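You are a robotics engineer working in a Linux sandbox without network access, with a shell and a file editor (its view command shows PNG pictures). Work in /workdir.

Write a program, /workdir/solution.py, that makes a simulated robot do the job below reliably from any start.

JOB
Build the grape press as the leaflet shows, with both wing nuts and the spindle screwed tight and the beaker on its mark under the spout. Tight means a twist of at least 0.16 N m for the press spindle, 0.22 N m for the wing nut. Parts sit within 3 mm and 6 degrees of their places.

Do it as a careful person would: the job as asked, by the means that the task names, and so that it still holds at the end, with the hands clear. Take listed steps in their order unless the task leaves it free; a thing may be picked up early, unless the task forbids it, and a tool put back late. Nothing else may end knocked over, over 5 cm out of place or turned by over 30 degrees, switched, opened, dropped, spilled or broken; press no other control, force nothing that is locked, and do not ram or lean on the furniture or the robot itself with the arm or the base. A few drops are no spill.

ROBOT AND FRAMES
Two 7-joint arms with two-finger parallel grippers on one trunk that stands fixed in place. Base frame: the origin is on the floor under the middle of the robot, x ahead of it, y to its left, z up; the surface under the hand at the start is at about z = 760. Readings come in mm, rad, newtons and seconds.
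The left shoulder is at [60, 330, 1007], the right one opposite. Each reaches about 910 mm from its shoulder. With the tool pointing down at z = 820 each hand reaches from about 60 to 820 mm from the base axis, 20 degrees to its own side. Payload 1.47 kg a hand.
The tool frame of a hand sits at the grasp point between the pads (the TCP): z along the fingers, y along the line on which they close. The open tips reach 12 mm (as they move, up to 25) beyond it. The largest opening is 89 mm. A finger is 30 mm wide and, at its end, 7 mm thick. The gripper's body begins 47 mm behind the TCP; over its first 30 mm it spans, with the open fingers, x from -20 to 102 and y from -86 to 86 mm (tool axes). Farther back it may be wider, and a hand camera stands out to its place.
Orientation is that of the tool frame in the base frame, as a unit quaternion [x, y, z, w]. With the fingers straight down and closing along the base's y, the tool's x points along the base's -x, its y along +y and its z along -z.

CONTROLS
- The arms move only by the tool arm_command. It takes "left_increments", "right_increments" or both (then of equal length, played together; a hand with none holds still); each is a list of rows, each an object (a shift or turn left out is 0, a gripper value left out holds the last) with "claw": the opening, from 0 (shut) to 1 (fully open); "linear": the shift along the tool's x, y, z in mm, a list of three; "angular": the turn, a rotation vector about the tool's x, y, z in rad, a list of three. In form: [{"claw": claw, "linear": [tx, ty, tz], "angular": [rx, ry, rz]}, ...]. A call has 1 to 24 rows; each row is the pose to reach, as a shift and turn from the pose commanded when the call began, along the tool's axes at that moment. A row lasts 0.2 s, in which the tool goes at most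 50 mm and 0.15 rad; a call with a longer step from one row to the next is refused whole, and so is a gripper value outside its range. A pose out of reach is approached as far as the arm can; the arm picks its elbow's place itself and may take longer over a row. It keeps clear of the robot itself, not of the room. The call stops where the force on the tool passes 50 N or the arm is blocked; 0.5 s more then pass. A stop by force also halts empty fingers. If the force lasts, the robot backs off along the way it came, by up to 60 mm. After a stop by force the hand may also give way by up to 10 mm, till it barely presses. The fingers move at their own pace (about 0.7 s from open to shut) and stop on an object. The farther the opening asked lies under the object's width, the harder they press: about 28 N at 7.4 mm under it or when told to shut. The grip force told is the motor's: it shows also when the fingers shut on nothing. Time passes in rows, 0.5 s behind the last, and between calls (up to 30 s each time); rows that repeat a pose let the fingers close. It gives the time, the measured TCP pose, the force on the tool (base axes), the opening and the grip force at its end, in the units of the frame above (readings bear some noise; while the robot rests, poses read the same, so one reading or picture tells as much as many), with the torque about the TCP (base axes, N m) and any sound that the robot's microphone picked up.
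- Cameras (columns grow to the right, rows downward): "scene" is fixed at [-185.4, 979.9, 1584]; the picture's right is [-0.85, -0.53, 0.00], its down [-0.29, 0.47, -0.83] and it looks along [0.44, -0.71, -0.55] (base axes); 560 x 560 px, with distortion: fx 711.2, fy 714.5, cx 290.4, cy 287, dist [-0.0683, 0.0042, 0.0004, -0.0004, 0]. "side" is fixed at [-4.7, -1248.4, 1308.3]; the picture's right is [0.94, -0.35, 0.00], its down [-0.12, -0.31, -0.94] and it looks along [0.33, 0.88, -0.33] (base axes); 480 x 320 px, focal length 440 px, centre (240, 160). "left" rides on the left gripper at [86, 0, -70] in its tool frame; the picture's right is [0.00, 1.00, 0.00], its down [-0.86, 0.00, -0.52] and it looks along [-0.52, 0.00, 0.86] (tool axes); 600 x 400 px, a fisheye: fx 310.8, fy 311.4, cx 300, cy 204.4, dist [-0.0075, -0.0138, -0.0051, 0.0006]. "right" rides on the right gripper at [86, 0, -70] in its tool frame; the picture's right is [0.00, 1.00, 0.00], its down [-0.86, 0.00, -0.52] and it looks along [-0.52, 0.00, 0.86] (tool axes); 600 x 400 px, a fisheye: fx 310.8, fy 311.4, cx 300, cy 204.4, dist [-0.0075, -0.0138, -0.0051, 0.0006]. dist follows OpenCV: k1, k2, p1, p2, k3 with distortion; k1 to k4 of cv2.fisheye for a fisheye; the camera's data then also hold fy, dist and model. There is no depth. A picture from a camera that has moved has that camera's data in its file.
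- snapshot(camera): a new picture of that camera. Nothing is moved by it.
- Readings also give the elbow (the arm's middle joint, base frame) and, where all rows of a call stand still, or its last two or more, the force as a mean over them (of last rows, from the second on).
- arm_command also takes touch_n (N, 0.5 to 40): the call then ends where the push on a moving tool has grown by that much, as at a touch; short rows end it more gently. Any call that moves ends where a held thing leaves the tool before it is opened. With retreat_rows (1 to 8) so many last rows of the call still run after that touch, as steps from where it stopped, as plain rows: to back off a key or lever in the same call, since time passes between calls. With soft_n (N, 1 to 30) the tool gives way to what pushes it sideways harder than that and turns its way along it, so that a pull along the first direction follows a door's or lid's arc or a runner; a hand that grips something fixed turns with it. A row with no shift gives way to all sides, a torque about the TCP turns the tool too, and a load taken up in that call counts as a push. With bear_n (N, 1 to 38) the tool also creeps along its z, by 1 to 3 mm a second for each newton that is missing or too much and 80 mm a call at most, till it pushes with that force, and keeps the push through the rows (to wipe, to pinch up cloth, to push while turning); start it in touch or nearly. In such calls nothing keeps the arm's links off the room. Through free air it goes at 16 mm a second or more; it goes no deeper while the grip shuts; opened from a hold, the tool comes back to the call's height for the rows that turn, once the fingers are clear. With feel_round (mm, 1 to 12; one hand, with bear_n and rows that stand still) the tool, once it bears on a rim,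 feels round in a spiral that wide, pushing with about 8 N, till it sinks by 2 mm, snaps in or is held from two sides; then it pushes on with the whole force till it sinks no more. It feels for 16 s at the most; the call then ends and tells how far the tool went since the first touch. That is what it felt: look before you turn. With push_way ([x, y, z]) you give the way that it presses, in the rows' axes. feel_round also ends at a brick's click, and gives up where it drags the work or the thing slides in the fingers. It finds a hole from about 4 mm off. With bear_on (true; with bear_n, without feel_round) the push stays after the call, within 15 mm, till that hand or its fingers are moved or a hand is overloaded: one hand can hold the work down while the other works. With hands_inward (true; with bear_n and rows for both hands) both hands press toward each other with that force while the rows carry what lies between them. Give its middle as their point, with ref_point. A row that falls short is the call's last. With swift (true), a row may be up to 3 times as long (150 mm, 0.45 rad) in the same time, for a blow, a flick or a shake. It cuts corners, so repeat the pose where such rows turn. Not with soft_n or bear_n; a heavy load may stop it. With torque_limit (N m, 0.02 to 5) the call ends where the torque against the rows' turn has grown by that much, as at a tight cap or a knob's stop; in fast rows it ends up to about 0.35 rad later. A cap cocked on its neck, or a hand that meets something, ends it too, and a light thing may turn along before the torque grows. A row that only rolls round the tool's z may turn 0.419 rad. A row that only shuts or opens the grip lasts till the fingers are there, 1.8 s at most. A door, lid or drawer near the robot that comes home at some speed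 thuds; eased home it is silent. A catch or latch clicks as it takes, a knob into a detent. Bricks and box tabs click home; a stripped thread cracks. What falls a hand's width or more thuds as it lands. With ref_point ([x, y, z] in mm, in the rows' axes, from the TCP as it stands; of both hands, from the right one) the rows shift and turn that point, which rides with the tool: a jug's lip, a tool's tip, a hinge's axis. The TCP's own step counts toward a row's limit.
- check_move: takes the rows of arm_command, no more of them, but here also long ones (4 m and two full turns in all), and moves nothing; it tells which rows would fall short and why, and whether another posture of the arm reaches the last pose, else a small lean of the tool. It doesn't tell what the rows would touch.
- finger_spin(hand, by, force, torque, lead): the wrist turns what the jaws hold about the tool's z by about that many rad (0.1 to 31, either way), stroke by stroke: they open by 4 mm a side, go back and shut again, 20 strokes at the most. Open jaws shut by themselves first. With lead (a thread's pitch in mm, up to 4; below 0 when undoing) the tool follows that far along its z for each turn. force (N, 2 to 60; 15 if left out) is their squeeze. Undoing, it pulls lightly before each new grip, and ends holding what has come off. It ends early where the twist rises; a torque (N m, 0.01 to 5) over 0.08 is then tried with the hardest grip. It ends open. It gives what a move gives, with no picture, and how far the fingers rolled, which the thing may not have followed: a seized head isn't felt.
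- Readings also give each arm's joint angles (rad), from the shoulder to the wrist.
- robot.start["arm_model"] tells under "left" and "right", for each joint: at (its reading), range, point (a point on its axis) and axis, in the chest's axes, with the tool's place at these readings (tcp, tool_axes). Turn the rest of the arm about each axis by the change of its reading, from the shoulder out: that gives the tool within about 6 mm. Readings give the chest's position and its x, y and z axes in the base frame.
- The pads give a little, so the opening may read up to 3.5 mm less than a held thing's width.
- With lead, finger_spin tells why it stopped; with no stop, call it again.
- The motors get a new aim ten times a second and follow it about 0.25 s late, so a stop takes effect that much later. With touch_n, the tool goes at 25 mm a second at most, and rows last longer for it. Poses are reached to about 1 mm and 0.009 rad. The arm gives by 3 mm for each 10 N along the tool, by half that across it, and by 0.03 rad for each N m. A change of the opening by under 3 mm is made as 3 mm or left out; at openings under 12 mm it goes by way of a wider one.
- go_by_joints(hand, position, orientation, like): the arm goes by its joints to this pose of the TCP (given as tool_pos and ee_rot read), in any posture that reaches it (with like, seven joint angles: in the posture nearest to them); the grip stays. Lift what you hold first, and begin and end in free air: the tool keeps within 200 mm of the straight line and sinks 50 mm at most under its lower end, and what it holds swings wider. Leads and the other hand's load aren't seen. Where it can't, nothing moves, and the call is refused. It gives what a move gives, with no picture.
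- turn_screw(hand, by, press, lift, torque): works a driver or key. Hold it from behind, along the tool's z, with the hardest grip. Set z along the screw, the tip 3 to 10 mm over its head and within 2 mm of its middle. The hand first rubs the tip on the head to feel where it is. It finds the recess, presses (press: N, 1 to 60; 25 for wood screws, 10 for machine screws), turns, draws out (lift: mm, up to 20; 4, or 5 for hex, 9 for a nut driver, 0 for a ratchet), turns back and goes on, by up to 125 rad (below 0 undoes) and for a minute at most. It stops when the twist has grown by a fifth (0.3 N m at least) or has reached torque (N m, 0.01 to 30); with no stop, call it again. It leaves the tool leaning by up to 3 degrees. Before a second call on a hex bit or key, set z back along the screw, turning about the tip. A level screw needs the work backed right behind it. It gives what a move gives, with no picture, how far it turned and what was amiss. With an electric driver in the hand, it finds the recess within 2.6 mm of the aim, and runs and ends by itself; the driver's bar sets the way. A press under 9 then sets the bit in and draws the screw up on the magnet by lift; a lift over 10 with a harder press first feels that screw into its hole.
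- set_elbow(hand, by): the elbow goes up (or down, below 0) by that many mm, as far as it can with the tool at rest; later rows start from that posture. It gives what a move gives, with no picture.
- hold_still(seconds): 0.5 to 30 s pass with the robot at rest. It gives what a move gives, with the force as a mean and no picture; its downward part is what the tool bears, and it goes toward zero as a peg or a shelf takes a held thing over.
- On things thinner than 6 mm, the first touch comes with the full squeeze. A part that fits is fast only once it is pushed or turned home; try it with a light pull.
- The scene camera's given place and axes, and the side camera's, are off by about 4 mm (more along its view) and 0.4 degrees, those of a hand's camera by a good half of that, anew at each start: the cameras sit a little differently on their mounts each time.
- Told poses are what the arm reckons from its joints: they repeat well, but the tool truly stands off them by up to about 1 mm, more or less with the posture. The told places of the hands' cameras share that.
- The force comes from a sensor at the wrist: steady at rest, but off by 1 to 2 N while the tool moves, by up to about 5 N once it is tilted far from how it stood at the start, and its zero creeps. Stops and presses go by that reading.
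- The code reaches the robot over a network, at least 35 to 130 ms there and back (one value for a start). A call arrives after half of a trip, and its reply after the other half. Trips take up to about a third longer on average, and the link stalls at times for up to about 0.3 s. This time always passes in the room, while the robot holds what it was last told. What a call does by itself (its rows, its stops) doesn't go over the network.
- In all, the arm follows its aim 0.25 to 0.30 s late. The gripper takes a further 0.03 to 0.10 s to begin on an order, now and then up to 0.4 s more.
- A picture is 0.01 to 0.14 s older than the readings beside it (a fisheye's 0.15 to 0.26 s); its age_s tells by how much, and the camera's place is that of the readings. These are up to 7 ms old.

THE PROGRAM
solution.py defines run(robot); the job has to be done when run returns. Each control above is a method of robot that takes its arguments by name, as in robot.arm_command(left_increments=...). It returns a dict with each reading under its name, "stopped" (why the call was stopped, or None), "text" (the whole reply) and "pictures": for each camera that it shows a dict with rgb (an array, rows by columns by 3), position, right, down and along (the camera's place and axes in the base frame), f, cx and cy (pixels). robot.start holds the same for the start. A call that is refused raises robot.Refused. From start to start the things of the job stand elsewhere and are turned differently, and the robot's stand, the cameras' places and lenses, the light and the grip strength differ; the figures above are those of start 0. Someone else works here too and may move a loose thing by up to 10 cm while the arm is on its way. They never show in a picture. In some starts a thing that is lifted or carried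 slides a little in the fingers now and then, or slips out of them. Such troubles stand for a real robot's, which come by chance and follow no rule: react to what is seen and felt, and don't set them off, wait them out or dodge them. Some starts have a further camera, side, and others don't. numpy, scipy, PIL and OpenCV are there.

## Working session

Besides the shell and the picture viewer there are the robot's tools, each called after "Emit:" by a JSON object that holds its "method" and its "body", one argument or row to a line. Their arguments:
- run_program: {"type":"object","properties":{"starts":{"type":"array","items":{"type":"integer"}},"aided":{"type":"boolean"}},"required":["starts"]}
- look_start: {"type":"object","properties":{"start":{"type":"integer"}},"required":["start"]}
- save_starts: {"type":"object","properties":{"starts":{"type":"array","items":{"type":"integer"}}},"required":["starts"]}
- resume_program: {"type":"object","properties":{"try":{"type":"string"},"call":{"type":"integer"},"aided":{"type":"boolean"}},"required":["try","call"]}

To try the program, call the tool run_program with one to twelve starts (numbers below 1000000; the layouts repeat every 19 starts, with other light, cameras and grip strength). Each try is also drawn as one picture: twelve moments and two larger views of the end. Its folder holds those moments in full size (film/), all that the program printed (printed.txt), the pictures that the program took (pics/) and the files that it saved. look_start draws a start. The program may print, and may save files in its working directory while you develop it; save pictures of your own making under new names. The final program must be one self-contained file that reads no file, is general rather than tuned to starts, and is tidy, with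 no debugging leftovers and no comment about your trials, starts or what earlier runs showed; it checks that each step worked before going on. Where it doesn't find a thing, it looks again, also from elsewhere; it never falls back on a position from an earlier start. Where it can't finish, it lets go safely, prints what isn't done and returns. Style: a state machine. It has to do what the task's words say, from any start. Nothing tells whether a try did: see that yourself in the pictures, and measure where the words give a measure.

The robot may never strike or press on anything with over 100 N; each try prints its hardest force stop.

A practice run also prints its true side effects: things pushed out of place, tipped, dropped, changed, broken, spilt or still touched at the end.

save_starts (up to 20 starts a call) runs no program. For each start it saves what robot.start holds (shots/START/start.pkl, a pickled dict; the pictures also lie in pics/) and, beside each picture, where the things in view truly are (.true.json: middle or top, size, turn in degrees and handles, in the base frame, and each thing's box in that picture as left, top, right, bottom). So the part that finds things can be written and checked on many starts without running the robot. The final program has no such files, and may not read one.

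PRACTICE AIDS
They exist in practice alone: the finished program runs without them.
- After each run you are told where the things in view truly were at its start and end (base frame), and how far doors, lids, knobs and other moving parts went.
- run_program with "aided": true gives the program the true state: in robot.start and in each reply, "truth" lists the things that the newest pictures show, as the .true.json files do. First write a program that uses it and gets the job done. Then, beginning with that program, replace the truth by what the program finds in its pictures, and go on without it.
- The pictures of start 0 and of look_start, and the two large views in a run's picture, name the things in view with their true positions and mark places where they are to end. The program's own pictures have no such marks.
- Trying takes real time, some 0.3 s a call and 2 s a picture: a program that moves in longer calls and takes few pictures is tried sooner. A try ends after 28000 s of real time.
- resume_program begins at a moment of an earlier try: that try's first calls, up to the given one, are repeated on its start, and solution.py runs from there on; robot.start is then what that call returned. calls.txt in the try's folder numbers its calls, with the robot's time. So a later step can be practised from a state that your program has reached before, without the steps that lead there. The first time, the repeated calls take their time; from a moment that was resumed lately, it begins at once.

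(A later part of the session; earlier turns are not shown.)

```bash
cd /workdir; cat src/d_reach.py src/e_arm.py src/f_scene.py
```

```text
# ---------------------------------------------------------------- reach and room

def downward(position, heading, pitch=0.0):
    """A tool pose with the camera on the side of a heading; pitch tips the fingers away from that side."""
    return flat(*position, heading) @ turn(EX * math.pi) @ turn(-EY * pitch)


class Chain:
    """The joints of one arm."""

    def __init__(self, model, chest):
        self.at = np.array(model['at'], float)
        self.low, self.high = np.array(model['range'], float).T
        self.points, self.axes = apply(chest, model['point']), unit(np.array(model['axis']) @ chest[:3, :3].T)
        self.tool = chest @ frame(model['tcp'], model['tool_axes'][2], model['tool_axes'][0])
        self.shoulder = self.points[0]
        self.twists = np.zeros((7, 4, 4))
        self.twists[:, :3, :3] = np.cross(np.eye(3), self.axes[:, None])
        self.twists[:, :3, 3] = np.cross(self.points, self.axes)
        self.squares = self.twists @ self.twists
        side = np.sign(self.shoulder[1])
        self.parking = self.postures(downward(self.shoulder + (140, 310 * side, 130), 1.15 * side))[0]
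        mirrored = np.vstack([self.joints(self.links(self.parking))[[0, 3, 4]], self.pose(self.parking)[:3, 3]]) * (1, -1, 1)
        self.other_arm = Room(Solid(np.vstack([end + 80 * np.array(directions(45)) for end in ends]))
                              for ends in zip(mirrored, mirrored[1:]))

    def roll(self, q):
        """How far the last joint has rolled the hand the way that tightens a thread."""
        return q[6] * np.sign(self.axes[6] @ self.tool[:3, 2])

    def links(self, q):
        change = (q - self.at)[:, None, None]
        out = np.eye(4) + np.sin(change) * self.twists + (1 - np.cos(change)) * self.squares
        for i in range(1, 7):
            out[i] = out[i - 1] @ out[i]
        return out

    def joints(self, links):
        return np.einsum('nij,nj->ni', links[:, :3, :3], self.points) + links[:, :3, 3]

    def pose(self, q):
        return self.links(q)[6] @ self.tool

    def jacobian(self, links):
        axes = np.einsum('nij,nj->ni', links[:, :3, :3], self.axes)
        return np.hstack([cross(axes, (links[6] @ self.tool)[:3, 3] - self.joints(links)) / 300, axes]).T

    def solve(self, T, q, stiff=1.0, rounds=24):
        """The joint angles nearest to q for a tool pose; stiff holds the upper arm's roll back."""
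        ease = np.array([1, 1, 1 / stiff, 1, 1, 1, 1])
        for _ in range(rounds):
            links = self.links(q)
            now = links[6] @ self.tool
            error = np.concatenate([(T[:3, 3] - now[:3, 3]) / 300, rotvec(T @ inv(now))])
            if np.abs(error).max() < 1e-3:
                return q
            J = self.jacobian(links)
            change = ease * (J.T @ np.linalg.solve((J * ease) @ J.T + 1e-3 * np.eye(6), error))
            q = q + change * min(1, 0.5 / np.abs(change).max())
        return None

    def strain(self, q):
        """0 for an easy posture, over 1 for one too near a joint's end, a stretched arm or a straight wrist."""
        room = np.minimum(q - self.low, self.high - q).min()
        agility = np.linalg.svd(self.jacobian(self.links(q)), compute_uv=False)[-1]
        return max(0, (0.45 - room) / 0.35, (0.24 - agility) / 0.15)

    def postures(self, T):
        """The elbow-up postures that reach a tool pose, the easiest first."""
        wrist = T[:3, 3] - 247 * T[:3, 2] - self.shoulder
        if np.linalg.norm(wrist) > 730:
            return []
        found = []
        for roll, bend in ((0, 1.3), (1.2, 0.9), (-1.2, 0.9), (0, -0.7)):
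            q = np.array([math.atan2(wrist[1], wrist[0]) * self.axes[0, 2], 0, 0, 1.4, roll, bend, 0])
            q = self.solve(T, q, stiff=40)
            if q is not None:
                q[[0, 2, 4, 6]] = wrap(q[[0, 2, 4, 6]])
                if self.strain(q) < 1 and abs(q[2]) < 0.8 and abs(q[4]) < 2.4:
                    found.append(q)
                    if q[5] > 0.6 and abs(q[4]) < 1.2:
                        break
        return sorted(found, key=lambda q: self.strain(q) + 0.3 * abs(q[4]))

    def follow(self, poses, q):
        """The postures along a row of tool poses, or None if the arm can't follow them at ease."""
        path = []
        for T in poses:
            after = self.solve(T, q, rounds=15)
            if after is None or self.strain(after) > 1:
                return None
            path.append(q := after)
        return path

    def balls(self, q):
        """Balls (centre, radius) round the forearm and the wrist."""
        _, _, _, elbow, wrist, _, flange = self.joints(links := self.links(q))
        side = links[5, :3, :3] @ self.axes[5]
        runs = ((elbow, wrist, 72, 6), (wrist - 25 * side, wrist + 25 * side, 58, 2),
                (wrist, flange - 90 * links[6, :3, :3] @ self.tool[:3, 2], 55, 3))
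        return np.vstack([np.column_stack([np.linspace(a, b, n), np.full(n, r)]) for a, b, r, n in runs])

    def clear(self, q, hand, room, berth):
        """Whether the arm keeps a berth from a room, and together with its hand from the other, parked arm."""
        balls = self.balls(q)
        return (room.clearance(balls, berth) >= berth
                and self.other_arm.clearance(np.vstack([balls, placed(hand, self.pose(q))]), berth) >= berth)


@functools.cache
def hand_balls(gap, fine):
    """The gripper and its camera in the tool's frame, in groups of balls; the fingers come first."""
    tip, fingers, knuckles = finger_tip(gap), [], []
    for s in (-1, 1):
        side = [(0, 0), (7, 0), (13.5, -26), (13.5, -44), (0, -44)]
        finger = Solid([(x, s * (gap / 2 + y), tip + z) for x in (-15, 15) for y, z in side])
        fingers.append(skin(finger, 3.5 if fine else 14))
        side = [(0, tip - 42), (17, tip - 42), (44, -47), (52, -90), (-10, -90)]
        knuckles.append(Solid([(x, s * (gap / 2 + y), z) for x in (-19, 19) for y, z in side]))
    body = [Solid([(x * w, y, z) for x in (-1, 1) for y in (-53, 53) for w, z in ((18, -50), (35, -110), (35, -160))]),
            block(-58, -32, -25, 25, -122, -82), block(74, 112, -14, 14, -102, -66),
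            block(37, 88, -14, 14, -130, -90), drum(46, -260, -160, n=8)]
    if not fine:
        return [np.vstack(fingers + [skin(s, 22, 6) for s in knuckles + body])]
    return fingers + [skin(s, 7, 3) for s in knuckles] + [skin(s, 9, 5) for s in body]


def placed(balls, T):
    return np.column_stack([apply(T, balls[:, :3]), balls[:, 3]])


class Room:
    """Solids to keep clear of."""

    def __init__(self, solids):
        self.solids = list(solids)
        self.low = np.array([s.corners.min(0) for s in self.solids])
        self.high = np.array([s.corners.max(0) for s in self.solids])

    def clearance(self, balls, enough):
        """The least distance of some balls from the solids, exact up to enough."""
        points, reach = balls[:, :3], balls[:, 3:] + enough
        near = ((self.low < (points + reach).max(0)) & (self.high > (points - reach).min(0))).all(1)
        for k in np.nonzero(near)[0]:
            close = ((points + reach > self.low[k]) & (points - reach < self.high[k])).all(1)
            if close.any():
                enough = min(enough, (self.solids[k].distance(points[close]) - balls[close, 3]).min())
        return enough

    def ground(self, xy):
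        """The height of the uppermost solid at each of some places."""
        height = np.full(len(xy), TABLE)
        for solid in self.solids:
            up = solid.planes[solid.planes[:, 2] > 0.1]
            top = (-(xy @ up[:, :2].T + up[:, 3]) / up[:, 2]).min(1)
            height = np.where(solid.distance(np.column_stack([xy, top])) < 0.1, np.maximum(height, top), height)
        return height

    def hand_clearance(self, T, gap, least):
        """The hand's distance from the solids, up to 6 mm. It stops measuring once that is under least."""
        clearance = 6.0
        for balls in hand_balls(round(gap), True):
            if clearance >= least:
                clearance = self.clearance(placed(balls, T), clearance)
        return clearance


# ---------------------------------------------------------------- moving

OPEN = 89.0


class Trouble(Exception):
    """A step did not work; the state machine decides what to do about it."""


class Arm:
    def __init__(self, robot, name):
        self.robot, self.name = robot, name
        chest = pose(robot.start['chest position'], np.array(robot.start['chest axes']).T)
        self.chain = Chain(robot.start['arm_model'][name], chest)
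        self.camera = Camera()
        self.take(robot.start, True)

    def take(self, reply, lost_aim=False):
        """Takes in the readings of a reply."""
        def get(key):
            return np.array(reply[f'{self.name}_{key}'], float)
        self.T = pose(get('tool_pos'), Rotation.from_quat(get('ee_rot')).as_matrix())
        self.q, self.force, self.moment = get('joint angles'), get('force'), get('moment')
        self.gap, self.stopped, self.text = float(get('finger_gap')), reply['stopped'], reply['text']
        if lost_aim or apart(self.T, self.aim)[0] > 8:
            self.aim = self.T
        return reply

    @property
    def roll(self):
        return self.chain.roll(self.q)

    def play(self, poses, gap=None, **options):
        """Goes through tool poses, one a row. Tells whether it came to the end without a stop."""
        for first in range(0, len(poses), 24):
            rows, back, way = [], inv(self.aim), [self.aim, *poses[first:first + 24]]
            for T in way[1:]:
                rows.append({'linear': (back @ T)[:3, 3].tolist(), 'angular': rotvec(back @ T).tolist()})
                if gap is not None:
                    rows[-1]['claw'] = min(1.0, max(0.0, gap / OPEN))
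            reply = self.robot.arm_command(**{f'{self.name}_increments': rows}, **options)
            self.aim = way[-1]
            self.take(reply)
            if self.stopped:
                self.aim = self.T if 'torque_limit' in options else self.nearest_on(way)
                return False
        return True

    def nearest_on(self, way):
        """Where the commanded pose lies after a stop: on the way, as far along as the tool got."""
        def off(T):
            far, angle = apart(T, self.T)
            return far + 60 * angle
        rows = sorted(zip(way, way[1:]), key=lambda ends: off(ends[0]) + off(ends[1]) - apart(*ends)[0])
        best = min((between(*ends, share) for ends in rows[:2] for share in np.linspace(0, 1, 31)), key=off)
        return best if off(best) < 5 else self.T

    def glide(self, *targets, gap=None, pace=30.0, rest=0, **options):
        """Goes along straight lines, pace mm a row."""
        poses, start = [], self.aim
        for T in targets:
            far, angle = apart(start, T)
            n = math.ceil(max(far / pace, angle / min(0.12, pace / 150), 1e-6))
            poses += [between(start, T, (i + 1) / n) for i in range(n)]
            start = T
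        return self.play(poses + [start] * rest, gap, **options)

    def shift(self, by, **options):
        return self.glide(shifted(self.aim, by), **options)

    def feel(self, target, force, slow=8.0):
        """Goes to a pose, the last stretch slowly, or up to a touch. Tells whether the way was free."""
        far = max(apart(self.aim, target)[0], 0.1)
        shares = [*np.arange(20, far - slow, 20) / far, *np.arange(max(far - slow, 1), far, 2) / far, 1]
        return self.play([between(self.aim, target, share) for share in shares], touch_n=force)

    def trim(self):
        """Takes up what the tool lacks of its aim."""
        target, (far, angle) = self.aim, apart(self.T, self.aim)
        if far > 0.35 or angle > 0.004:
            self.aim = self.T
            self.glide(target)

    def jaws(self, gap):
        return self.play([self.aim], gap)

    def swing(self, q, T=None, splits=2):
        """Goes by the joints to a posture; in halves, and at last in rows, where the robot sees no way."""
        T = self.chain.pose(q) if T is None else T
        try:
            reply = self.robot.go_by_joints(hand=self.name, position=T[:3, 3].tolist(), like=q.tolist(),
                                            orientation=Rotation.from_matrix(T[:3, :3]).as_quat().tolist())
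        except self.robot.Refused:
            if not splits:
                return self.glide(T)
            return self.swing((self.q + q) / 2, None, splits - 1) and self.swing(q, T, splits - 1)
        self.aim = T
        self.take(reply)
        return not self.stopped

    def rest(self, seconds=0.5):
        self.take(self.robot.hold_still(seconds=seconds))

    def look(self):
        self.rest()
        picture = self.robot.snapshot(camera=self.name)['pictures'][self.name]
        told = frame(picture['position'], picture['along'], picture['right']) @ inv(MOUNT)
        return View(picture, self.camera, pose(self.T[:3, 3], told[:3, :3]), self.gap)


# ---------------------------------------------------------------- what stands where

class Thing:
    """A thing whose pose is known. A part that is in its place has a seat: that pose on the press."""

    def __init__(self, kind, T):
        self.kind, self.seat = kind, None
        self.move(T)

    def move(self, T):
        self.T, self.bodies, self.centre = T, self.kind.shape.bodies(T), apply(T, self.kind.middle)


class Scene:
    def __init__(self, shoulders):
        self.things = []
        self.fixtures = [block(-500, 1500, -1500, 1500, TABLE - 100, TABLE)]
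        self.fixtures += [drum(75, TABLE, 1080).at(pose((*shoulder[:2], 0))) for shoulder in shoulders]

    def loose(self, kind):
        return [thing for thing in self.things if thing.kind is kind and thing.seat is None]

    def one(self, kind):
        return next(iter(self.loose(kind)), None)

    def note(self, kind, T):
        self.things.append(Thing(kind, T))
        return self.things[-1]

    def is_new(self, kind, T):
        return all(math.dist(apply(T, kind.middle), other.centre) > 12 for other in self.things if other.kind is kind)

    def forget_loose_things(self):
        self.things = [thing for thing in self.things if thing.seat is not None or thing.kind in (PRESS, LEAFLET)]

    def bodies(self, *but):
        return [body for thing in self.things if thing not in but for body in thing.bodies]

    def fences(self):
        """What lies beyond the trays isn't known, so the hands keep high there."""
        if not self.one(LEAFLET):
            return [block(150, 1500, -1500, 1500, TABLE, 1030)]
        if not self.one(RACK):
            return [block(-300, 900, 150, 1200, TABLE, 900).at(self.one(PRESS).T)]
        return [fence.at(self.one(RACK).T) for fence in (block(-100, 900, 215, 900, TABLE, 930),
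                                                         block(185, 900, 85, 900, TABLE, 810))]

    def table_edge(self):
        """A wall along the table's front edge, a little before the trays."""
        return block(-400, -175, -1500, 1500, TABLE, 900).at(self.one(MAT).T)

    def room(self, *but, fenced=True):
        return Room(self.fixtures + self.bodies(*but) + (self.fences() if fenced else []))

    def settled(self, kind, fit):
        """A part's fit, set level on the ground if the pictures allow that; None if it floats or sinks in."""
        room, fit = self.room(fenced=False), by_lugs(kind, fit) if kind.lugs else fit
        if tilt_of(fit.T) < 0.15:
            T = flat(*apply(fit.T, kind.middle)[:2], 0, yaw_of(fit.T))
            T[2, 3] = np.percentile(room.ground(apply(T, kind.corners * 0.8)[:, :2]), 80) - kind.corners[:, 2].min()
            if abs(T[2, 3] - fit.T[2, 3]) < 12:
                level = Fit(kind.shape, T, fit.views, LEVEL, blockers=fit.blockers).run(5, 4, 3, 2)
                if level.match > fit.match - 0.13:
                    return level
        middle = np.array([[*apply(fit.T, kind.middle), 0]])
        if abs(room.clearance(placed(kind.balls, fit.T), 9) - 0.5) > 6 or room.clearance(middle, 2) < 2:
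            return None
        corners = apply(fit.T, kind.corners)
        gaps = corners[:, 2] - room.ground(corners[:, :2])
        gap = gaps[gaps > -2.5].min(initial=9)
        if gap < 2.5:
            give = (3, 3, 0.15, 0.1, 0.1, 0.1)
            return Fit(kind.shape, shifted(fit.T, -gap * EZ), fit.views, give, blockers=fit.blockers).run(2, 2)
        return fit

    def search(self, kind, views, centre, half, wanted=1, unusual=False, count=5):
        """Looks for things of a kind in the square round a place. Notes and gives those that it finds."""
        step, blockers = 12 if kind.level else 5, self.bodies()
        xy = centre[:2] + grid(span(half, step), span(half, step))
        ground = np.full(len(xy), TABLE) if kind.level else self.room(fenced=False).ground(xy)
        places, fits, found = np.column_stack([xy, ground + kind.height]), [], []
        for leaflet in self.loose(LEAFLET):
            places = places[leaflet.bodies[0].distance(places - EZ * kind.height) > 1]
        for place in hints(kind, views, places, count, blockers):
            fits += spot(kind, views, place, kind.unusual if unusual else kind.usual, blockers,
                         half=42 if kind.level else 15, rise=18 if unusual else 9, tries=1 if kind.level else 3)
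        for fit in sorted(fits, key=lambda fit: -fit.evidence):
            if len(found) < wanted and self.is_new(kind, fit.T) and fit.match > kind.sure and len(fit.views) > 1:
                if fit := fit if kind.level else self.settled(kind, fit):
                    found.append(self.note(kind, fit.T))
        return found

    def refit(self, thing, views, give, *reaches, **options):
        return Fit(thing.kind.shape, thing.T, views, give, blockers=self.bodies(thing), **options).run(*reaches)

    def recognise(self, kind, views, poses, give, *but):
        """The best fit of a part from some likely poses; the things in but don't hide it."""
        blockers = self.bodies(*but)
        return best(Fit(kind.shape, T, views, give, blockers=blockers).run(*reaches)
                    for T in poses for reaches in ((3, 2, 2), (6, 4, 3, 2, 2)))

    def assembly(self, *but):
        """The shape of the press with the parts that are in their places."""
        shape = Shape(PRESS.shape.step).join(PRESS.shape)
        for thing in self.things:
            if thing.seat is not None and thing not in but:
                shape.join(thing.kind.rough, thing.seat)
        return shape

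    def move_press(self, T):
        self.one(PRESS).move(T)
        for thing in self.things:
            if thing.seat is not None:
                thing.move(T @ thing.seat)

    def fit_press(self, views, T, give, *but, **options):
        """Fits the press as it stands; the things in but only hide it."""
        hiding = [thing for thing in self.things if thing.kind is not PRESS and (thing.seat is None or thing in but)]
        fit = Fit(self.assembly(*but), T, views, (give, give, 0.4, 1e-3, 1e-3, give / 100),
                  blockers=[body for thing in hiding for body in thing.bodies], **options)
        return fit.run(*range(2 * give + 2, 1, -1), 1.5)

    def search_press(self, views, *but):
        """The best fit of the press, with what is built on it, where it stood or up to 12 cm from there."""
        press, built = self.one(PRESS), copy.copy(PRESS)
        fits = [self.fit_press(views, press.T, 5, *but)]
        built.shape = built.rough = self.assembly(*but)
        for aside in grid(span(80, 80), span(80, 80), [0]) if fits[0].match < 0.6 else ():
            for fit in spot(built, views, press.centre + aside, PRESS.usual @ press.T[:3, :3], half=42, tries=1):
                fits.append(self.fit_press(views, fit.T, 5, *but))
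        return best(fits)

    def find_staves(self, views):
        """Notes a stave at each place in the rails that isn't seen to be empty."""
        rack = self.one(RACK).T
        poses = [rack @ pose((x, y, BOARD)) for x in RAILS for y in span(104, 52)]
        for stave in [self.note(STAVE, T) for T in poses if self.is_new(STAVE, T)]:
            fit = self.refit(stave, views, (1, 4, 0.3, 1e-3, 1e-3, 1e-3), 6, 4, 3, 2)
            stave.move(fit.T)
            if fit.evidence < -25:
                self.things.remove(stave)
```

```bash
cd /workdir; cat src/g_plan.py src/h_steps.py src/i_pilot.py
```

```text
# ---------------------------------------------------------------- grips

FREE = 20.0
SLACK = 10.0
ACROSS_X = turn(EZ * math.pi / 2)


def lean(T):
    """How far a tool is from pointing straight down."""
    return math.pi - tilt_of(T)


class Grip:
    """A way to hold a part: the tool's pose in the part's frame."""

    def __init__(self, pinch, T, cost):
        self.T, self.cost = T, cost
        self.width, self.least, self.risk = pinch.width, pinch.least, pinch.risk


class Pinch:
    """Two opposite faces of a part, across the y of a frame; xs and zs bound where they may be held.

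    skew: how far each face lies aside of the other, along x. risk: how readily the part turns out of the pinch.
    least: the smallest opening at which the shut fingers still hold the part.
    """

    TURNS = [turn(EY * k * math.pi / 12) @ turn(EZ * flip) for k in range(24) for flip in (0, math.pi)]

    def __init__(self, T, width, xs, zs, cost=0.0, skew=0.0, step=2.5, risk=0.0, least=None):
        self.T, self.width, self.cost, self.step, self.risk = T, width, cost, step, risk
        self.least = least or max(0.45 * width, width - 6)
        self.patches = np.array([grid(np.linspace(*xs, 5) + side * skew, [0], np.linspace(*zs, 5)) for side in (-1, 1)])

    @functools.cache
    def grips(self, k):
        """The grips with the tool in the k-th turn about the closing axis, the firmest first."""
        x, _, z = np.moveaxis(self.patches @ self.TURNS[k][:3, :3], 2, 0)
        out = []
        for aside, depth in grid(span(15, 1.2 * self.step), np.arange(z.min() + 2, z.max() + 8, self.step)):
            inside = np.minimum(15 - np.abs(x - x.mean() - aside), np.minimum(depth - z, 34 - depth + z))
            cover = np.clip(inside / 4, 0, 1).mean(1).min()
            if cover > 0.25:
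                tcp = pose((x.mean() + aside, 0, depth - finger_tip(self.width)))
                cost = self.risk + 1.5 * (1 - cover) ** 2 + 0.012 * abs(aside) + 0.003 * (depth - z.min())
                out.append(Grip(self, self.T @ self.TURNS[k] @ tcp, cost))
        return sorted(out, key=lambda grip: grip.cost)


def rough_pinches(thing, heading):
    """Level pinches across a part as it lies, from all round, whatever faces they meet."""
    for spin in spins(18, math.pi):
        T = inv(thing.T) @ flat(*thing.centre, heading) @ spin
        corners = apply(inv(T), thing.kind.corners)
        ends = corners[[corners[:, 1].argmin(), corners[:, 1].argmax()]]
        width, askew = ends[1, 1] - ends[0, 1], np.linalg.norm((ends[1] - ends[0])[::2])
        if width < OPEN - SLACK:
            yield Pinch(T @ pose(ends.mean(0)), width, (-3, 3), (-3, 3), askew / width, step=1.5, least=2.5)


def spins(count, period=2 * math.pi):
    return [turn(EZ * period * k / count) for k in range(count)]


def flips(height):
    return [np.eye(4), pose((0, 0, height), rot(EX * math.pi))]


PINCHES = {
    STAVE: [Pinch(flip @ across, width, (-half, half), zs, cost + extra) for flip in flips(76)
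            for across, width, half, cost in ((ACROSS_X, 9, 12, 0), (np.eye(4), 28, 3, 0.2))
            for zs, extra in (((54, 73), 0), ((34, 54), 0.5))]
    + [Pinch(pose((0, 0, 38), rot(EX * math.pi / 2)), 76, (-2.5, 2.5), (-12, 12), 1, step=1.5)],
    HOOP: [Pinch(spin, 7, (69, 88), (1, 15)) for spin in spins(2)]
    + [Pinch(spin @ pose((0, 64.5, 0)), 5.3, (-10, 10), (1, 15), 1) for spin in spins(8)],
    RING: [Pinch(spin, 7, (69, 88), (1, 13)) for spin in spins(2)]
    + [Pinch(spin @ pose((0, 59.5, 0)), 15, (-10, 10), (5, 19), 1) for spin in spins(8)],
    PLUNGER: [Pinch(spin, 24, (0, 0), zs, cost) for spin in spins(6, math.pi)
              for zs, cost in (((57, 75), 0), ((35, 55), 0.5))],
    YOKE: [Pinch(ACROSS_X, 30, (x - 10, x + 10), (2, 17), abs(x) / 80) for x in (0, -40, 40)],
    NUT: [Pinch(turn(EZ * roll) @ ACROSS_X, 39.7, (-0.5, 0.5), (15, 21), 0, 13 * roll, 1, 4 * abs(roll))
          for roll in (0, -0.13, 0.13, -0.26, 0.26)]
    + [Pinch(np.eye(4), 17, (-2, 2), (4, 12), 0.1)]
    + [Pinch(pose((0, 0, 11.1), rot(EX * math.pi / 2)), 22.2, xs, (-1.5, 1.5), cost, skew, 1.2)
       for xs, skew, cost in (((-1, 1), 10.5, 0.2), ((7, 12), 0, 0.8), ((-12, -7), 0, 0.8))],
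    SPINDLE: [Pinch(spin, width, (0, 0), zs, cost) for spin in spins(12, math.pi)
              for width, zs, cost in ((51.5, (-2, 11), 0), (21.4, (-17, -6), 0.6), (9.5, (-45, -25), 1))]
    + [Pinch(spin @ pose((0, 0, 4.1), rot(EX * math.pi / 2)), 15.8, (-8, 8), (13, 23), 0.7) for spin in spins(12)],
    BEAKER: [Pinch(spin, 48, (0, 0), (14, 34)) for spin in spins(6, math.pi)],
}
SYMMETRIES = {
    STAVE: [spin @ flip for spin in spins(2) for flip in flips(76)],
    HOOP: [spin @ flip for spin in spins(2) for flip in flips(16)],
    RING: spins(2), YOKE: spins(2), PLUNGER: spins(12), NUT: spins(12), SPINDLE: spins(12), BEAKER: spins(12),
}


# ---------------------------------------------------------------- planning a carry

class Place:
    """Where a part is to be put down: the poses that will do, how deep it sinks in, and its way in from aside."""

    def __init__(self, poses, entry=0.0, aside=np.zeros(3), final=False):
        self.poses, self.entry, self.aside, self.final = poses, entry, aside, final


class Carry:
    """A planned carry. The ways are rows of tool poses from the work out into free air."""

    def __init__(self, cost, arm, thing, grip, place, goal, ways, postures):
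        self.cost, self.arm, self.thing, self.grip, self.place, self.goal = cost, arm, thing, grip, place, goal
        self.approach, self.lift, self.lower, self.leave = ways
        self.q_pick, self.q_place = postures


def load_balls(gap, kind=None, hold=None):
    """Balls round the hand and the part in it, in the tool's frame."""
    hand = hand_balls(round(gap), False)[0]
    return hand if kind is None else np.vstack([hand, placed(kind.balls, hold)])


def way_out(T, direction, room, balls, least=30.0):
    """Tool poses along a direction, up to the first one in free air."""
    way = [T]
    for far in np.arange(15, 240, 15):
        way.append(shifted(T, far * direction))
        if far >= least and room.clearance(placed(balls, way[-1]), FREE) >= FREE:
            return way
    return None


class Planner:
    """Finds an arm and a grip that take a part from where it lies to a place."""

    def __init__(self, arms, scene, thing, margin, failed=(), but=(), pinches=()):
        self.arms, self.thing, self.margin, self.failed = arms, thing, margin, failed
        self.pinches = list(pinches) or PINCHES[thing.kind]
        self.room = scene.room(thing, *but, fenced=margin > 0)
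        self.own = Room(thing.kind.shape.solids)
        self.measured, self.reached = {}, {}

    @staticmethod
    def bearing(T):
        return tuple(np.rint(T[:3, :2].ravel() * 40))

    def postures(self, arm, T):
        key = (arm, *np.rint(T[:3, 3] / 40), self.bearing(T))
        if key not in self.reached:
            self.reached[key] = arm.chain.postures(T)
        return self.reached[key]

    def clearance(self, room, tool, gap):
        """The hand's clearance. A pose too near one that was found cramped needs no measuring."""
        earlier = self.measured.setdefault((room, gap, self.bearing(tool)), [])
        for position, clearance in earlier:
            far = math.dist(position, tool[:3, 3])
            if far < 0.3 or clearance + far < self.margin:
                return clearance
        earlier.append((tuple(tool[:3, 3]), room.hand_clearance(tool, gap, self.margin)))
        return earlier[-1][1]

    def elbow_room(self, grip, goal):
        """The hand's clearance at both ends together, or None if it doesn't fit in, open or shut."""
        least = [6.0, 6.0]
        for gap, (end, T) in itertools.product((grip.width + SLACK, grip.width), enumerate((self.thing.T, goal))):
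            least[end] = min(least[end], self.clearance(self.room, T @ grip.T, gap))
            if least[end] < self.margin:
                return None
        return sum(least) if self.clearance(self.own, grip.T, grip.width + SLACK) >= self.margin else None

    def doubt(self, grip):
        """What speaks against a grip that is like those that have failed (each an arm and its tool's pose)."""
        gaps = [apart(self.thing.T @ grip.T, tool) for _, tool in self.failed]
        return sum(0.6 * max(0, 1 - far / 12 - angle / 0.5) for far, angle in gaps)

    def ways(self, grip, T, aside):
        """For the part at a pose: the ways out of the open hand and of the loaded hand, or None."""
        kind, tool, gap = self.thing.kind, T @ grip.T, grip.width + SLACK
        empty = way_out(tool, -tool[:3, 2], Room(self.room.solids + kind.shape.bodies(T)), load_balls(gap), 45)
        loaded = way_out(shifted(tool, aside), EZ, self.room, load_balls(grip.width, kind, inv(grip.T)))
        if empty and loaded and all(self.clearance(self.room, step, width) >= self.margin - 0.7
                                    for width, way in ((grip.width, loaded), (gap, empty)) for step in way[:7]):
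            return empty, loaded
        return None

    def posture(self, arm, first, second):
        """The strain and the posture with which an arm goes in along one way and out along another."""
        for q in self.postures(arm, first[0]):
            q = arm.chain.solve(first[-1], q, stiff=40)
            path = q is not None and arm.chain.follow([first[-1], first[0], second[-1]], q)
            if path and all(arm.chain.clear(q, load_balls(OPEN), self.room, 14) for q in path):
                return max(map(arm.chain.strain, path)), q
        return None

    def options(self, place):
        """The tool's turns at both ends that are worth trying, the most upright first."""
        out = []
        for pinch in self.pinches:
            for k, turned in enumerate(Pinch.TURNS):
                tool = pinch.T @ turned
                if (low := lean(self.thing.T @ tool)) < 1.2:
                    out += [(pinch.cost + 0.7 * low ** 2 + 0.6 * high ** 2, pinch, k, goal)
                            for goal in place.poses if (high := lean(goal @ tool)) < 1.75]
        return sorted(out, key=lambda option: option[0])

    def carries(self, grip, place, goal, cost):
        """The carries with one grip, one for each arm that can do it."""
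        arms = [arm for arm in self.arms if all(self.postures(arm, T @ grip.T) for T in (self.thing.T, goal))]
        near = apart(self.thing.T, goal)[0] < 25
        here = arms and self.ways(grip, self.thing.T, place.aside * near)
        there = here and self.ways(grip, goal, place.aside)
        for arm in arms if there else ():
            start = self.posture(arm, *here)
            end = start and self.posture(arm, *there[::-1])
            if end:
                bias = 0.1 * self.arms.index(arm) + 0.15 * sum(arm is failed for failed, _ in self.failed)
                yield Carry(cost + 0.4 * max(start[0], end[0]) ** 2 + bias, arm, self.thing,
                            grip, place, goal, (*here, *there[::-1]), (start[1], end[1]))

    def carry(self, place):
        """The best carry to a place, or None."""
        found, bound = [], np.inf
        for base, pinch, k, goal in self.options(place):
            if base > bound or len(found) > 12:
                break
            fitting = []
            for grip in pinch.grips(k):
                if base + grip.cost > bound or len(fitting) > 8:
                    break
                if (room := self.elbow_room(grip, goal)) is not None:
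                    fitting.append((base + grip.cost + 0.05 * (12 - room) + self.doubt(grip), grip))
            for cost, grip in sorted(fitting, key=lambda pair: pair[0])[:3]:
                if cost < bound and (carries := list(self.carries(grip, place, goal, cost))):
                    found += carries
                    bound = min(carry.cost for carry in found) - 0.08
                    break
        return min(found, key=lambda carry: carry.cost, default=None)

    def shove(self, table_edge):
        """An arm, its posture and a stroke of its shut fingers that pushes the part out into the open; or None."""
        thing = self.thing
        corners = apply(thing.T, thing.kind.corners)
        low, top = corners[:, 2].min(), corners[:, 2].max()
        walls = Room([table_edge, *(solid for solid in self.room.solids if solid.corners[:, 2].max() > low + 4)])

        def openness(*shifts):
            return np.mean([walls.clearance(placed(thing.kind.balls, shifted(thing.T, by)), 20) for by in shifts])
        ways = [(openness(8 * way, 18 * way, 30 * way) - openness(np.zeros(3)), way) for way in circle(1, 0, 12)]
        for gain, way in sorted(ways, key=lambda pair: -pair[0]):
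            behind = thing.centre + way * (((corners - thing.centre) @ way).min() - 15)
            for z, side, arm in itertools.product(np.arange(low + 2, top - 3, 2), (1, -1), self.arms) if gain > 4 else ():
                start = downward((*behind[:2], z + finger_tip(0)), math.atan2(side * way[0], -side * way[1]))
                stroke = [shifted(start, far * way + up * EZ) for far, up in ((0, 90), (0, 0), (18, 0), (36, 0), (28, 90))]
                if all(self.room.hand_clearance(T, 0, 1) >= 1 for T in stroke):
                    if posture := self.posture(arm, stroke[1::-1], stroke[3:]):
                        return arm, posture[1], stroke
        return None


# ---------------------------------------------------------------- changing the grip

ON_SIDE = turn(EX * math.pi / 2)
RESTS = {
    STAVE: [(turn(EY * math.pi / 2), SYMMETRIES[STAVE])],
    NUT: [(np.eye(4), spins(12)), (ON_SIDE, spins(2))],
    SPINDLE: [(turn(EX * 1.22), spins(6))],
    BEAKER: [(np.eye(4), spins(12)), (ON_SIDE, spins(12))],
    **{kind: [(np.eye(4), SYMMETRIES[kind])] for kind in (HOOP, RING, YOKE, PLUNGER)},
}


def holders(kind, rack):
    """The places on the rack that hold a part ready for a firm grip."""
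    if kind is STAVE:
        return [Place([rack @ pose((x, y, BOARD)) @ same for same in SYMMETRIES[kind]], 15)
                for y in span(104, 52) for x in RAILS[::-1]]
    if kind is NUT:
        return [Place([rack @ flat(x, y, 792.3, yaw) @ ON_SIDE @ same for same in spins(2)])
                for y in (-70, 20) for x in RAILS[::-1] for yaw in (0, math.pi)]
    return [Place([rack @ pose(BLOCK + 18 * EZ) @ same for same in spins(12)], 38)] if kind is SPINDLE else []


def perches(scene, thing, rests, places=()):
    """Free places to put a part down for a new grip: of those given, and on the trays in each way of resting."""
    kind, places, spots = thing.kind, list(places), []
    standing = Room([body for body in scene.bodies(thing) if body.corners[:, 2].max() > BOARD + 1])
    for tray in (MAT, RACK):
        points = apply(scene.one(tray).T, grid(span(100, 20), span(80, 20), [BOARD]))
        spots.append(max(points, key=lambda point: standing.clearance(np.array([[*point, 0]]), 120)))
    for (rest, symmetries), point in itertools.product(rests, spots):
        on_ground = shifted(rest, -np.array([*apply(rest, kind.middle)[:2], apply(rest, kind.corners)[:, 2].min()]))
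        for spin in spins(6) if tilt_of(rest) > 0.1 or len(symmetries) < 4 else spins(1):
            places.append(Place([pose(point) @ spin @ on_ground @ same for same in symmetries]))
    others = scene.room(thing, scene.one(RACK), scene.one(MAT), fenced=False)
    return [place for place in places if others.clearance(placed(kind.balls, place.poses[0]), 6) >= 6
            and min(far + 50 * angle for far, angle in (apart(T, thing.T) for T in place.poses)) > 20]


def detour(arms, scene, thing, place, margin, failed):
    """A carry to a perch from which a part can be taken to its place; else to any perch, or None."""
    planner, fallback = Planner(arms, scene, thing, margin, failed), None
    for perch in perches(scene, thing, RESTS[thing.kind], holders(thing.kind, scene.one(RACK).T))[:16]:
        if carry := planner.carry(perch):
            if Planner(arms, scene, Thing(thing.kind, carry.goal), margin, but=[thing]).carry(place):
                return carry
            fallback = fallback or carry
    return fallback


def best_carry(arms, scene, things, place, margin, failed):
    """A carry for the first part that has one: straight to its place if the grip is firm, else by way of a perch."""
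    for thing in things:
        carry = Planner(arms, scene, thing, margin, failed).carry(place)
        if not carry or carry.grip.cost > 0.3:
            other = detour(arms, scene, thing, place, margin, failed)
            carry = other if other and (not carry or other.grip.cost < carry.grip.cost - 0.15) else carry
        if carry:
            return carry
    return None


def rough_carry(arms, scene, thing, margin, failed):
    """A carry of a part that lies too cramped for its proper grips, just as it lies, out into the open."""
    planner = Planner(arms, scene, thing, margin, failed, pinches=rough_pinches(thing, yaw_of(scene.one(RACK).T)))
    carries = (planner.carry(perch) for perch in perches(scene, thing, [(pose(matrix=thing.T[:3, :3]), spins(1))]))
    return next(filter(None, carries), None)


# ---------------------------------------------------------------- the leaflet's steps

class Thread:
    """How a part is screwed down: its pitch, how far it sinks and the twist (N m) that it is given.

    Its head looks alike after a turn by period. It is held across its width, the fingertips at
    the height tips, and the fingers pass round it when they are opened to sweep.
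    """

    def __init__(self, pitch, sink, twist, period, width, tips, sweep):
        self.pitch, self.sink, self.twist = pitch, sink, twist
        self.period, self.width, self.tips, self.sweep = period, width, tips, sweep


class Step:
    """One part and its seat, in the frame of the press; within is how far off it may be seen there."""

    def __init__(self, kind, seat, entry, push, aside=(0, 0, 0), thread=None, within=2.5):
        self.kind, self.seat, self.entry, self.push, self.within = kind, seat, entry, push, within
        self.aside, self.thread = np.array(aside, float), thread

    def place(self, press):
        return Place([press @ self.seat @ symmetry for symmetry in SYMMETRIES[self.kind]],
                     self.entry, press[:3, :3] @ self.aside, final=True)

    def seatings(self, press):
        """The poses in which the part may be seen in its seat."""
        if not self.thread:
            return [press @ self.seat]
        period, sink = self.thread.period, self.thread.sink
        return [press @ shifted(self.seat, -EZ * sunk) @ spin
                for sunk in np.linspace(0, sink, round(sink / 3)) for spin in spins(round(period / 0.35), period)]

    def nearest(self, T):
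        """The way of sitting in the seat that is most like a pose on the press."""
        if len(SYMMETRIES[self.kind]) > 4:
            sunk = np.clip(self.seat[2, 3] - T[2, 3], 0, self.thread.sink if self.thread else 0)
            return flat(*self.seat[:2, 3], self.seat[2, 3] - sunk, yaw_of(T))
        return min((self.seat @ same for same in SYMMETRIES[self.kind]), key=lambda seat: apart(seat, T)[1])

    def fits(self, T):
        """Whether a pose on the press is near enough to the seat."""
        seat = self.nearest(T)
        off = math.dist(apply(seat, self.kind.middle), apply(T, self.kind.middle))
        return off < self.within and apart(seat, T)[1] < (0.16 if self.thread else 0.08)


NUT_THREAD = Thread(pitch=1.25, sink=7.5, twist=0.37, period=math.pi, width=17, tips=4, sweep=52)
SPINDLE_THREAD = Thread(pitch=2, sink=13, twist=0.25, period=math.pi / 3, width=51.5, tips=-6, sweep=63)
STEPS = [
    *(Step(STAVE, slot_frame(k) @ pose((0, 0, PLATE - 16)), 16, 10) for k in (0, 1, -1, 2, -2, 3, -3, 4, -4, 5)),
    Step(HOOP, pose((0, 0, PLATE)), 60, 8),
    Step(RING, pose((0, 0, PLATE + 44)), 16, 8),
    Step(PLUNGER, pose((0, 0, PLATE)), 63, 6),
    Step(YOKE, pose((0, 0, SHOULDER)), 32, 8),
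    *(Step(NUT, pose((0, y, ROD_TOP - 6.5)), 6.5, 5, thread=NUT_THREAD) for y in (100, -100)),
    Step(SPINDLE, pose((0, 0, SHOULDER + 49)), 25, 5, thread=SPINDLE_THREAD),
    Step(BEAKER, pose(MARK), 0, 4, aside=(-22, 0, 3), within=1.8),
]


# ---------------------------------------------------------------- through free air

CRUISE = TABLE + 110
BERTH = 12.0


def eye_pose(point, distance, heading, slant):
    """The tool pose whose camera faces a point from the side of a heading, slant off the vertical."""
    T = downward((0, 0, 0), heading, slant - math.asin(-MOUNT[0, 2]))
    eye = T @ MOUNT
    return shifted(T, point - distance * eye[:3, 2] - eye[:3, 3])


class Pilot:
    """Takes one arm at a time through free air, while the other is parked."""

    def __init__(self, arms, scene):
        self.arms, self.scene, self.active = arms, scene, list(arms)
        self.phase = 0.0

    @staticmethod
    def ascent(arm, T, q, balls):
        """Tool poses and postures over a pose, from cruising height up."""
        stops, least = [], max(0, CRUISE - placed(balls, T)[:, 2].min())
        for rise in least + np.arange(0, 260, 50):
            high = shifted(T, rise * EZ)
            q = arm.chain.solve(high, q, stiff=40)
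            if q is None or (rise > least and arm.chain.strain(q) > 1.1):
                break
            stops.append((high, q))
        return stops

    @staticmethod
    def clear(arm, start, end, balls, room):
        """Whether an arm can swing from one posture to another."""
        for q in np.linspace(start, end, 3 + int(np.abs(end - start) @ (16, 16, 12, 14, 8, 8, 4)))[1:-1]:
            hand = placed(balls, arm.chain.pose(q))
            if hand[:, 2].min() < CRUISE - 25 or room.clearance(hand, BERTH) < BERTH:
                return False
            if not arm.chain.clear(q, balls, room, BERTH):
                return False
        return True

    def route(self, arm, T, q, balls, room):
        """The tool poses and postures between which an arm swings on its way to a pose."""
        ups, downs = self.ascent(arm, arm.aim, arm.q, balls) or [(arm.aim, arm.q)], self.ascent(arm, T, q, balls)
        for i, j in sorted(itertools.product(range(len(ups)), range(len(downs))), key=sum):
            if self.clear(arm, ups[i][1], downs[j][1], balls, room):
                return [ups[i], downs[j]]
        for (_, start), (_, end) in zip(ups[-1:], downs[-1:]):
            for shoulder, elbow in ((-0.4, 1.9), (-0.1, 1.2), (-0.7, 1.6)):
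                via = (start + end) / 2
                via[[1, 3]] = shoulder, elbow
                if self.clear(arm, start, via, balls, room) and self.clear(arm, via, end, balls, room):
                    return [ups[-1], (arm.chain.pose(via), via), downs[-1]]
        raise Trouble('there is no free way for the arm')

    def travel(self, arm, T, q, gap=None, held=None, hold=None):
        """Goes to a tool pose in free air; gap is the opening wanted there."""
        self.park(next(other for other in self.arms if other is not arm))
        self.active = [arm]
        self.fly(arm, T, q, gap, held, hold)

    def fly(self, arm, T, q, gap=None, held=None, hold=None):
        balls = load_balls(arm.gap, held and held.kind, hold)
        (first, start), *stops = self.route(arm, T, q, balls, self.scene.room(held))
        moving = apart(first, arm.aim)[0] < 1 or arm.glide(first)
        for stop, end in stops:
            pieces = 1 + int(np.abs(end - start)[:6].max() / 1.3)
            for k in range(1, pieces + 1):
                moving = moving and arm.swing(start + (end - start) * k / pieces, stop if k == pieces else None)
            start = end
        if apart(T, stops[-1][0])[0] > 1 or (gap and abs(gap - arm.gap) > 2):
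            moving = moving and arm.glide(T, gap=gap)
        if not moving or apart(arm.T, T)[0] > 8:
            raise Trouble(f'the {arm.name} arm was stopped on its way')

    def park(self, arm):
        if arm in self.active:
            self.fly(arm, arm.chain.pose(arm.chain.parking), arm.chain.parking)
            self.active.remove(arm)

    def outlooks(self, arm, point, distance, slants):
        """For each slant, a pose and posture from which an arm's camera sees a point; as unlike as may be."""
        room, balls = self.scene.room(), load_balls(OPEN)
        blockers = [body for body in self.scene.bodies() if body.distance(point) > 15]
        chosen, bearings, headings = [], [], list(self.phase + np.arange(12) * math.pi / 6)
        for slant in slants:
            options = []
            for heading in headings:
                T = eye_pose(point, distance, heading, slant)
                eye, hand = (T @ MOUNT)[:3, 3], placed(balls, T)
                if room.clearance(hand, FREE) < FREE or any(body.hides(point[None], eye)[0] for body in blockers):
                    continue
                for q in arm.chain.postures(T)[:1]:
                    if arm.chain.clear(q, balls, room, FREE):
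                        novelty = min([abs(wrap(heading - other)) for other in bearings], default=2)
                        effort = arm.chain.strain(q) ** 2 + 0.1 * abs(q[4]) + 0.02 * abs(q[6] - arm.q[6])
                        options.append((effort - min(novelty, 2), heading, T, q))
            if options:
                _, heading, T, q = min(options, key=lambda option: option[0])
                headings.remove(heading), bearings.append(heading), chosen.append((T, q))
        return sorted(chosen, key=lambda outlook: outlook[1][6], reverse=bool(arm.q[6] > 0))

    def look_at(self, point, distance, slants, arm=None):
        """Pictures of a point from several sides, never twice from the same places."""
        self.phase += 0.2
        best = []
        for each in [arm] if arm else sorted(self.arms, key=lambda each: each not in self.active):
            for far in (distance, distance + 60, distance + 130):
                if len(best) < len(slants) and len(outlooks := self.outlooks(each, point, far, slants)) > len(best):
                    arm, best = each, outlooks
        views = []
        for T, q in best:
            with contextlib.suppress(Trouble):
                self.travel(arm, T, q, OPEN)
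                views.append(arm.look())
        return views
```

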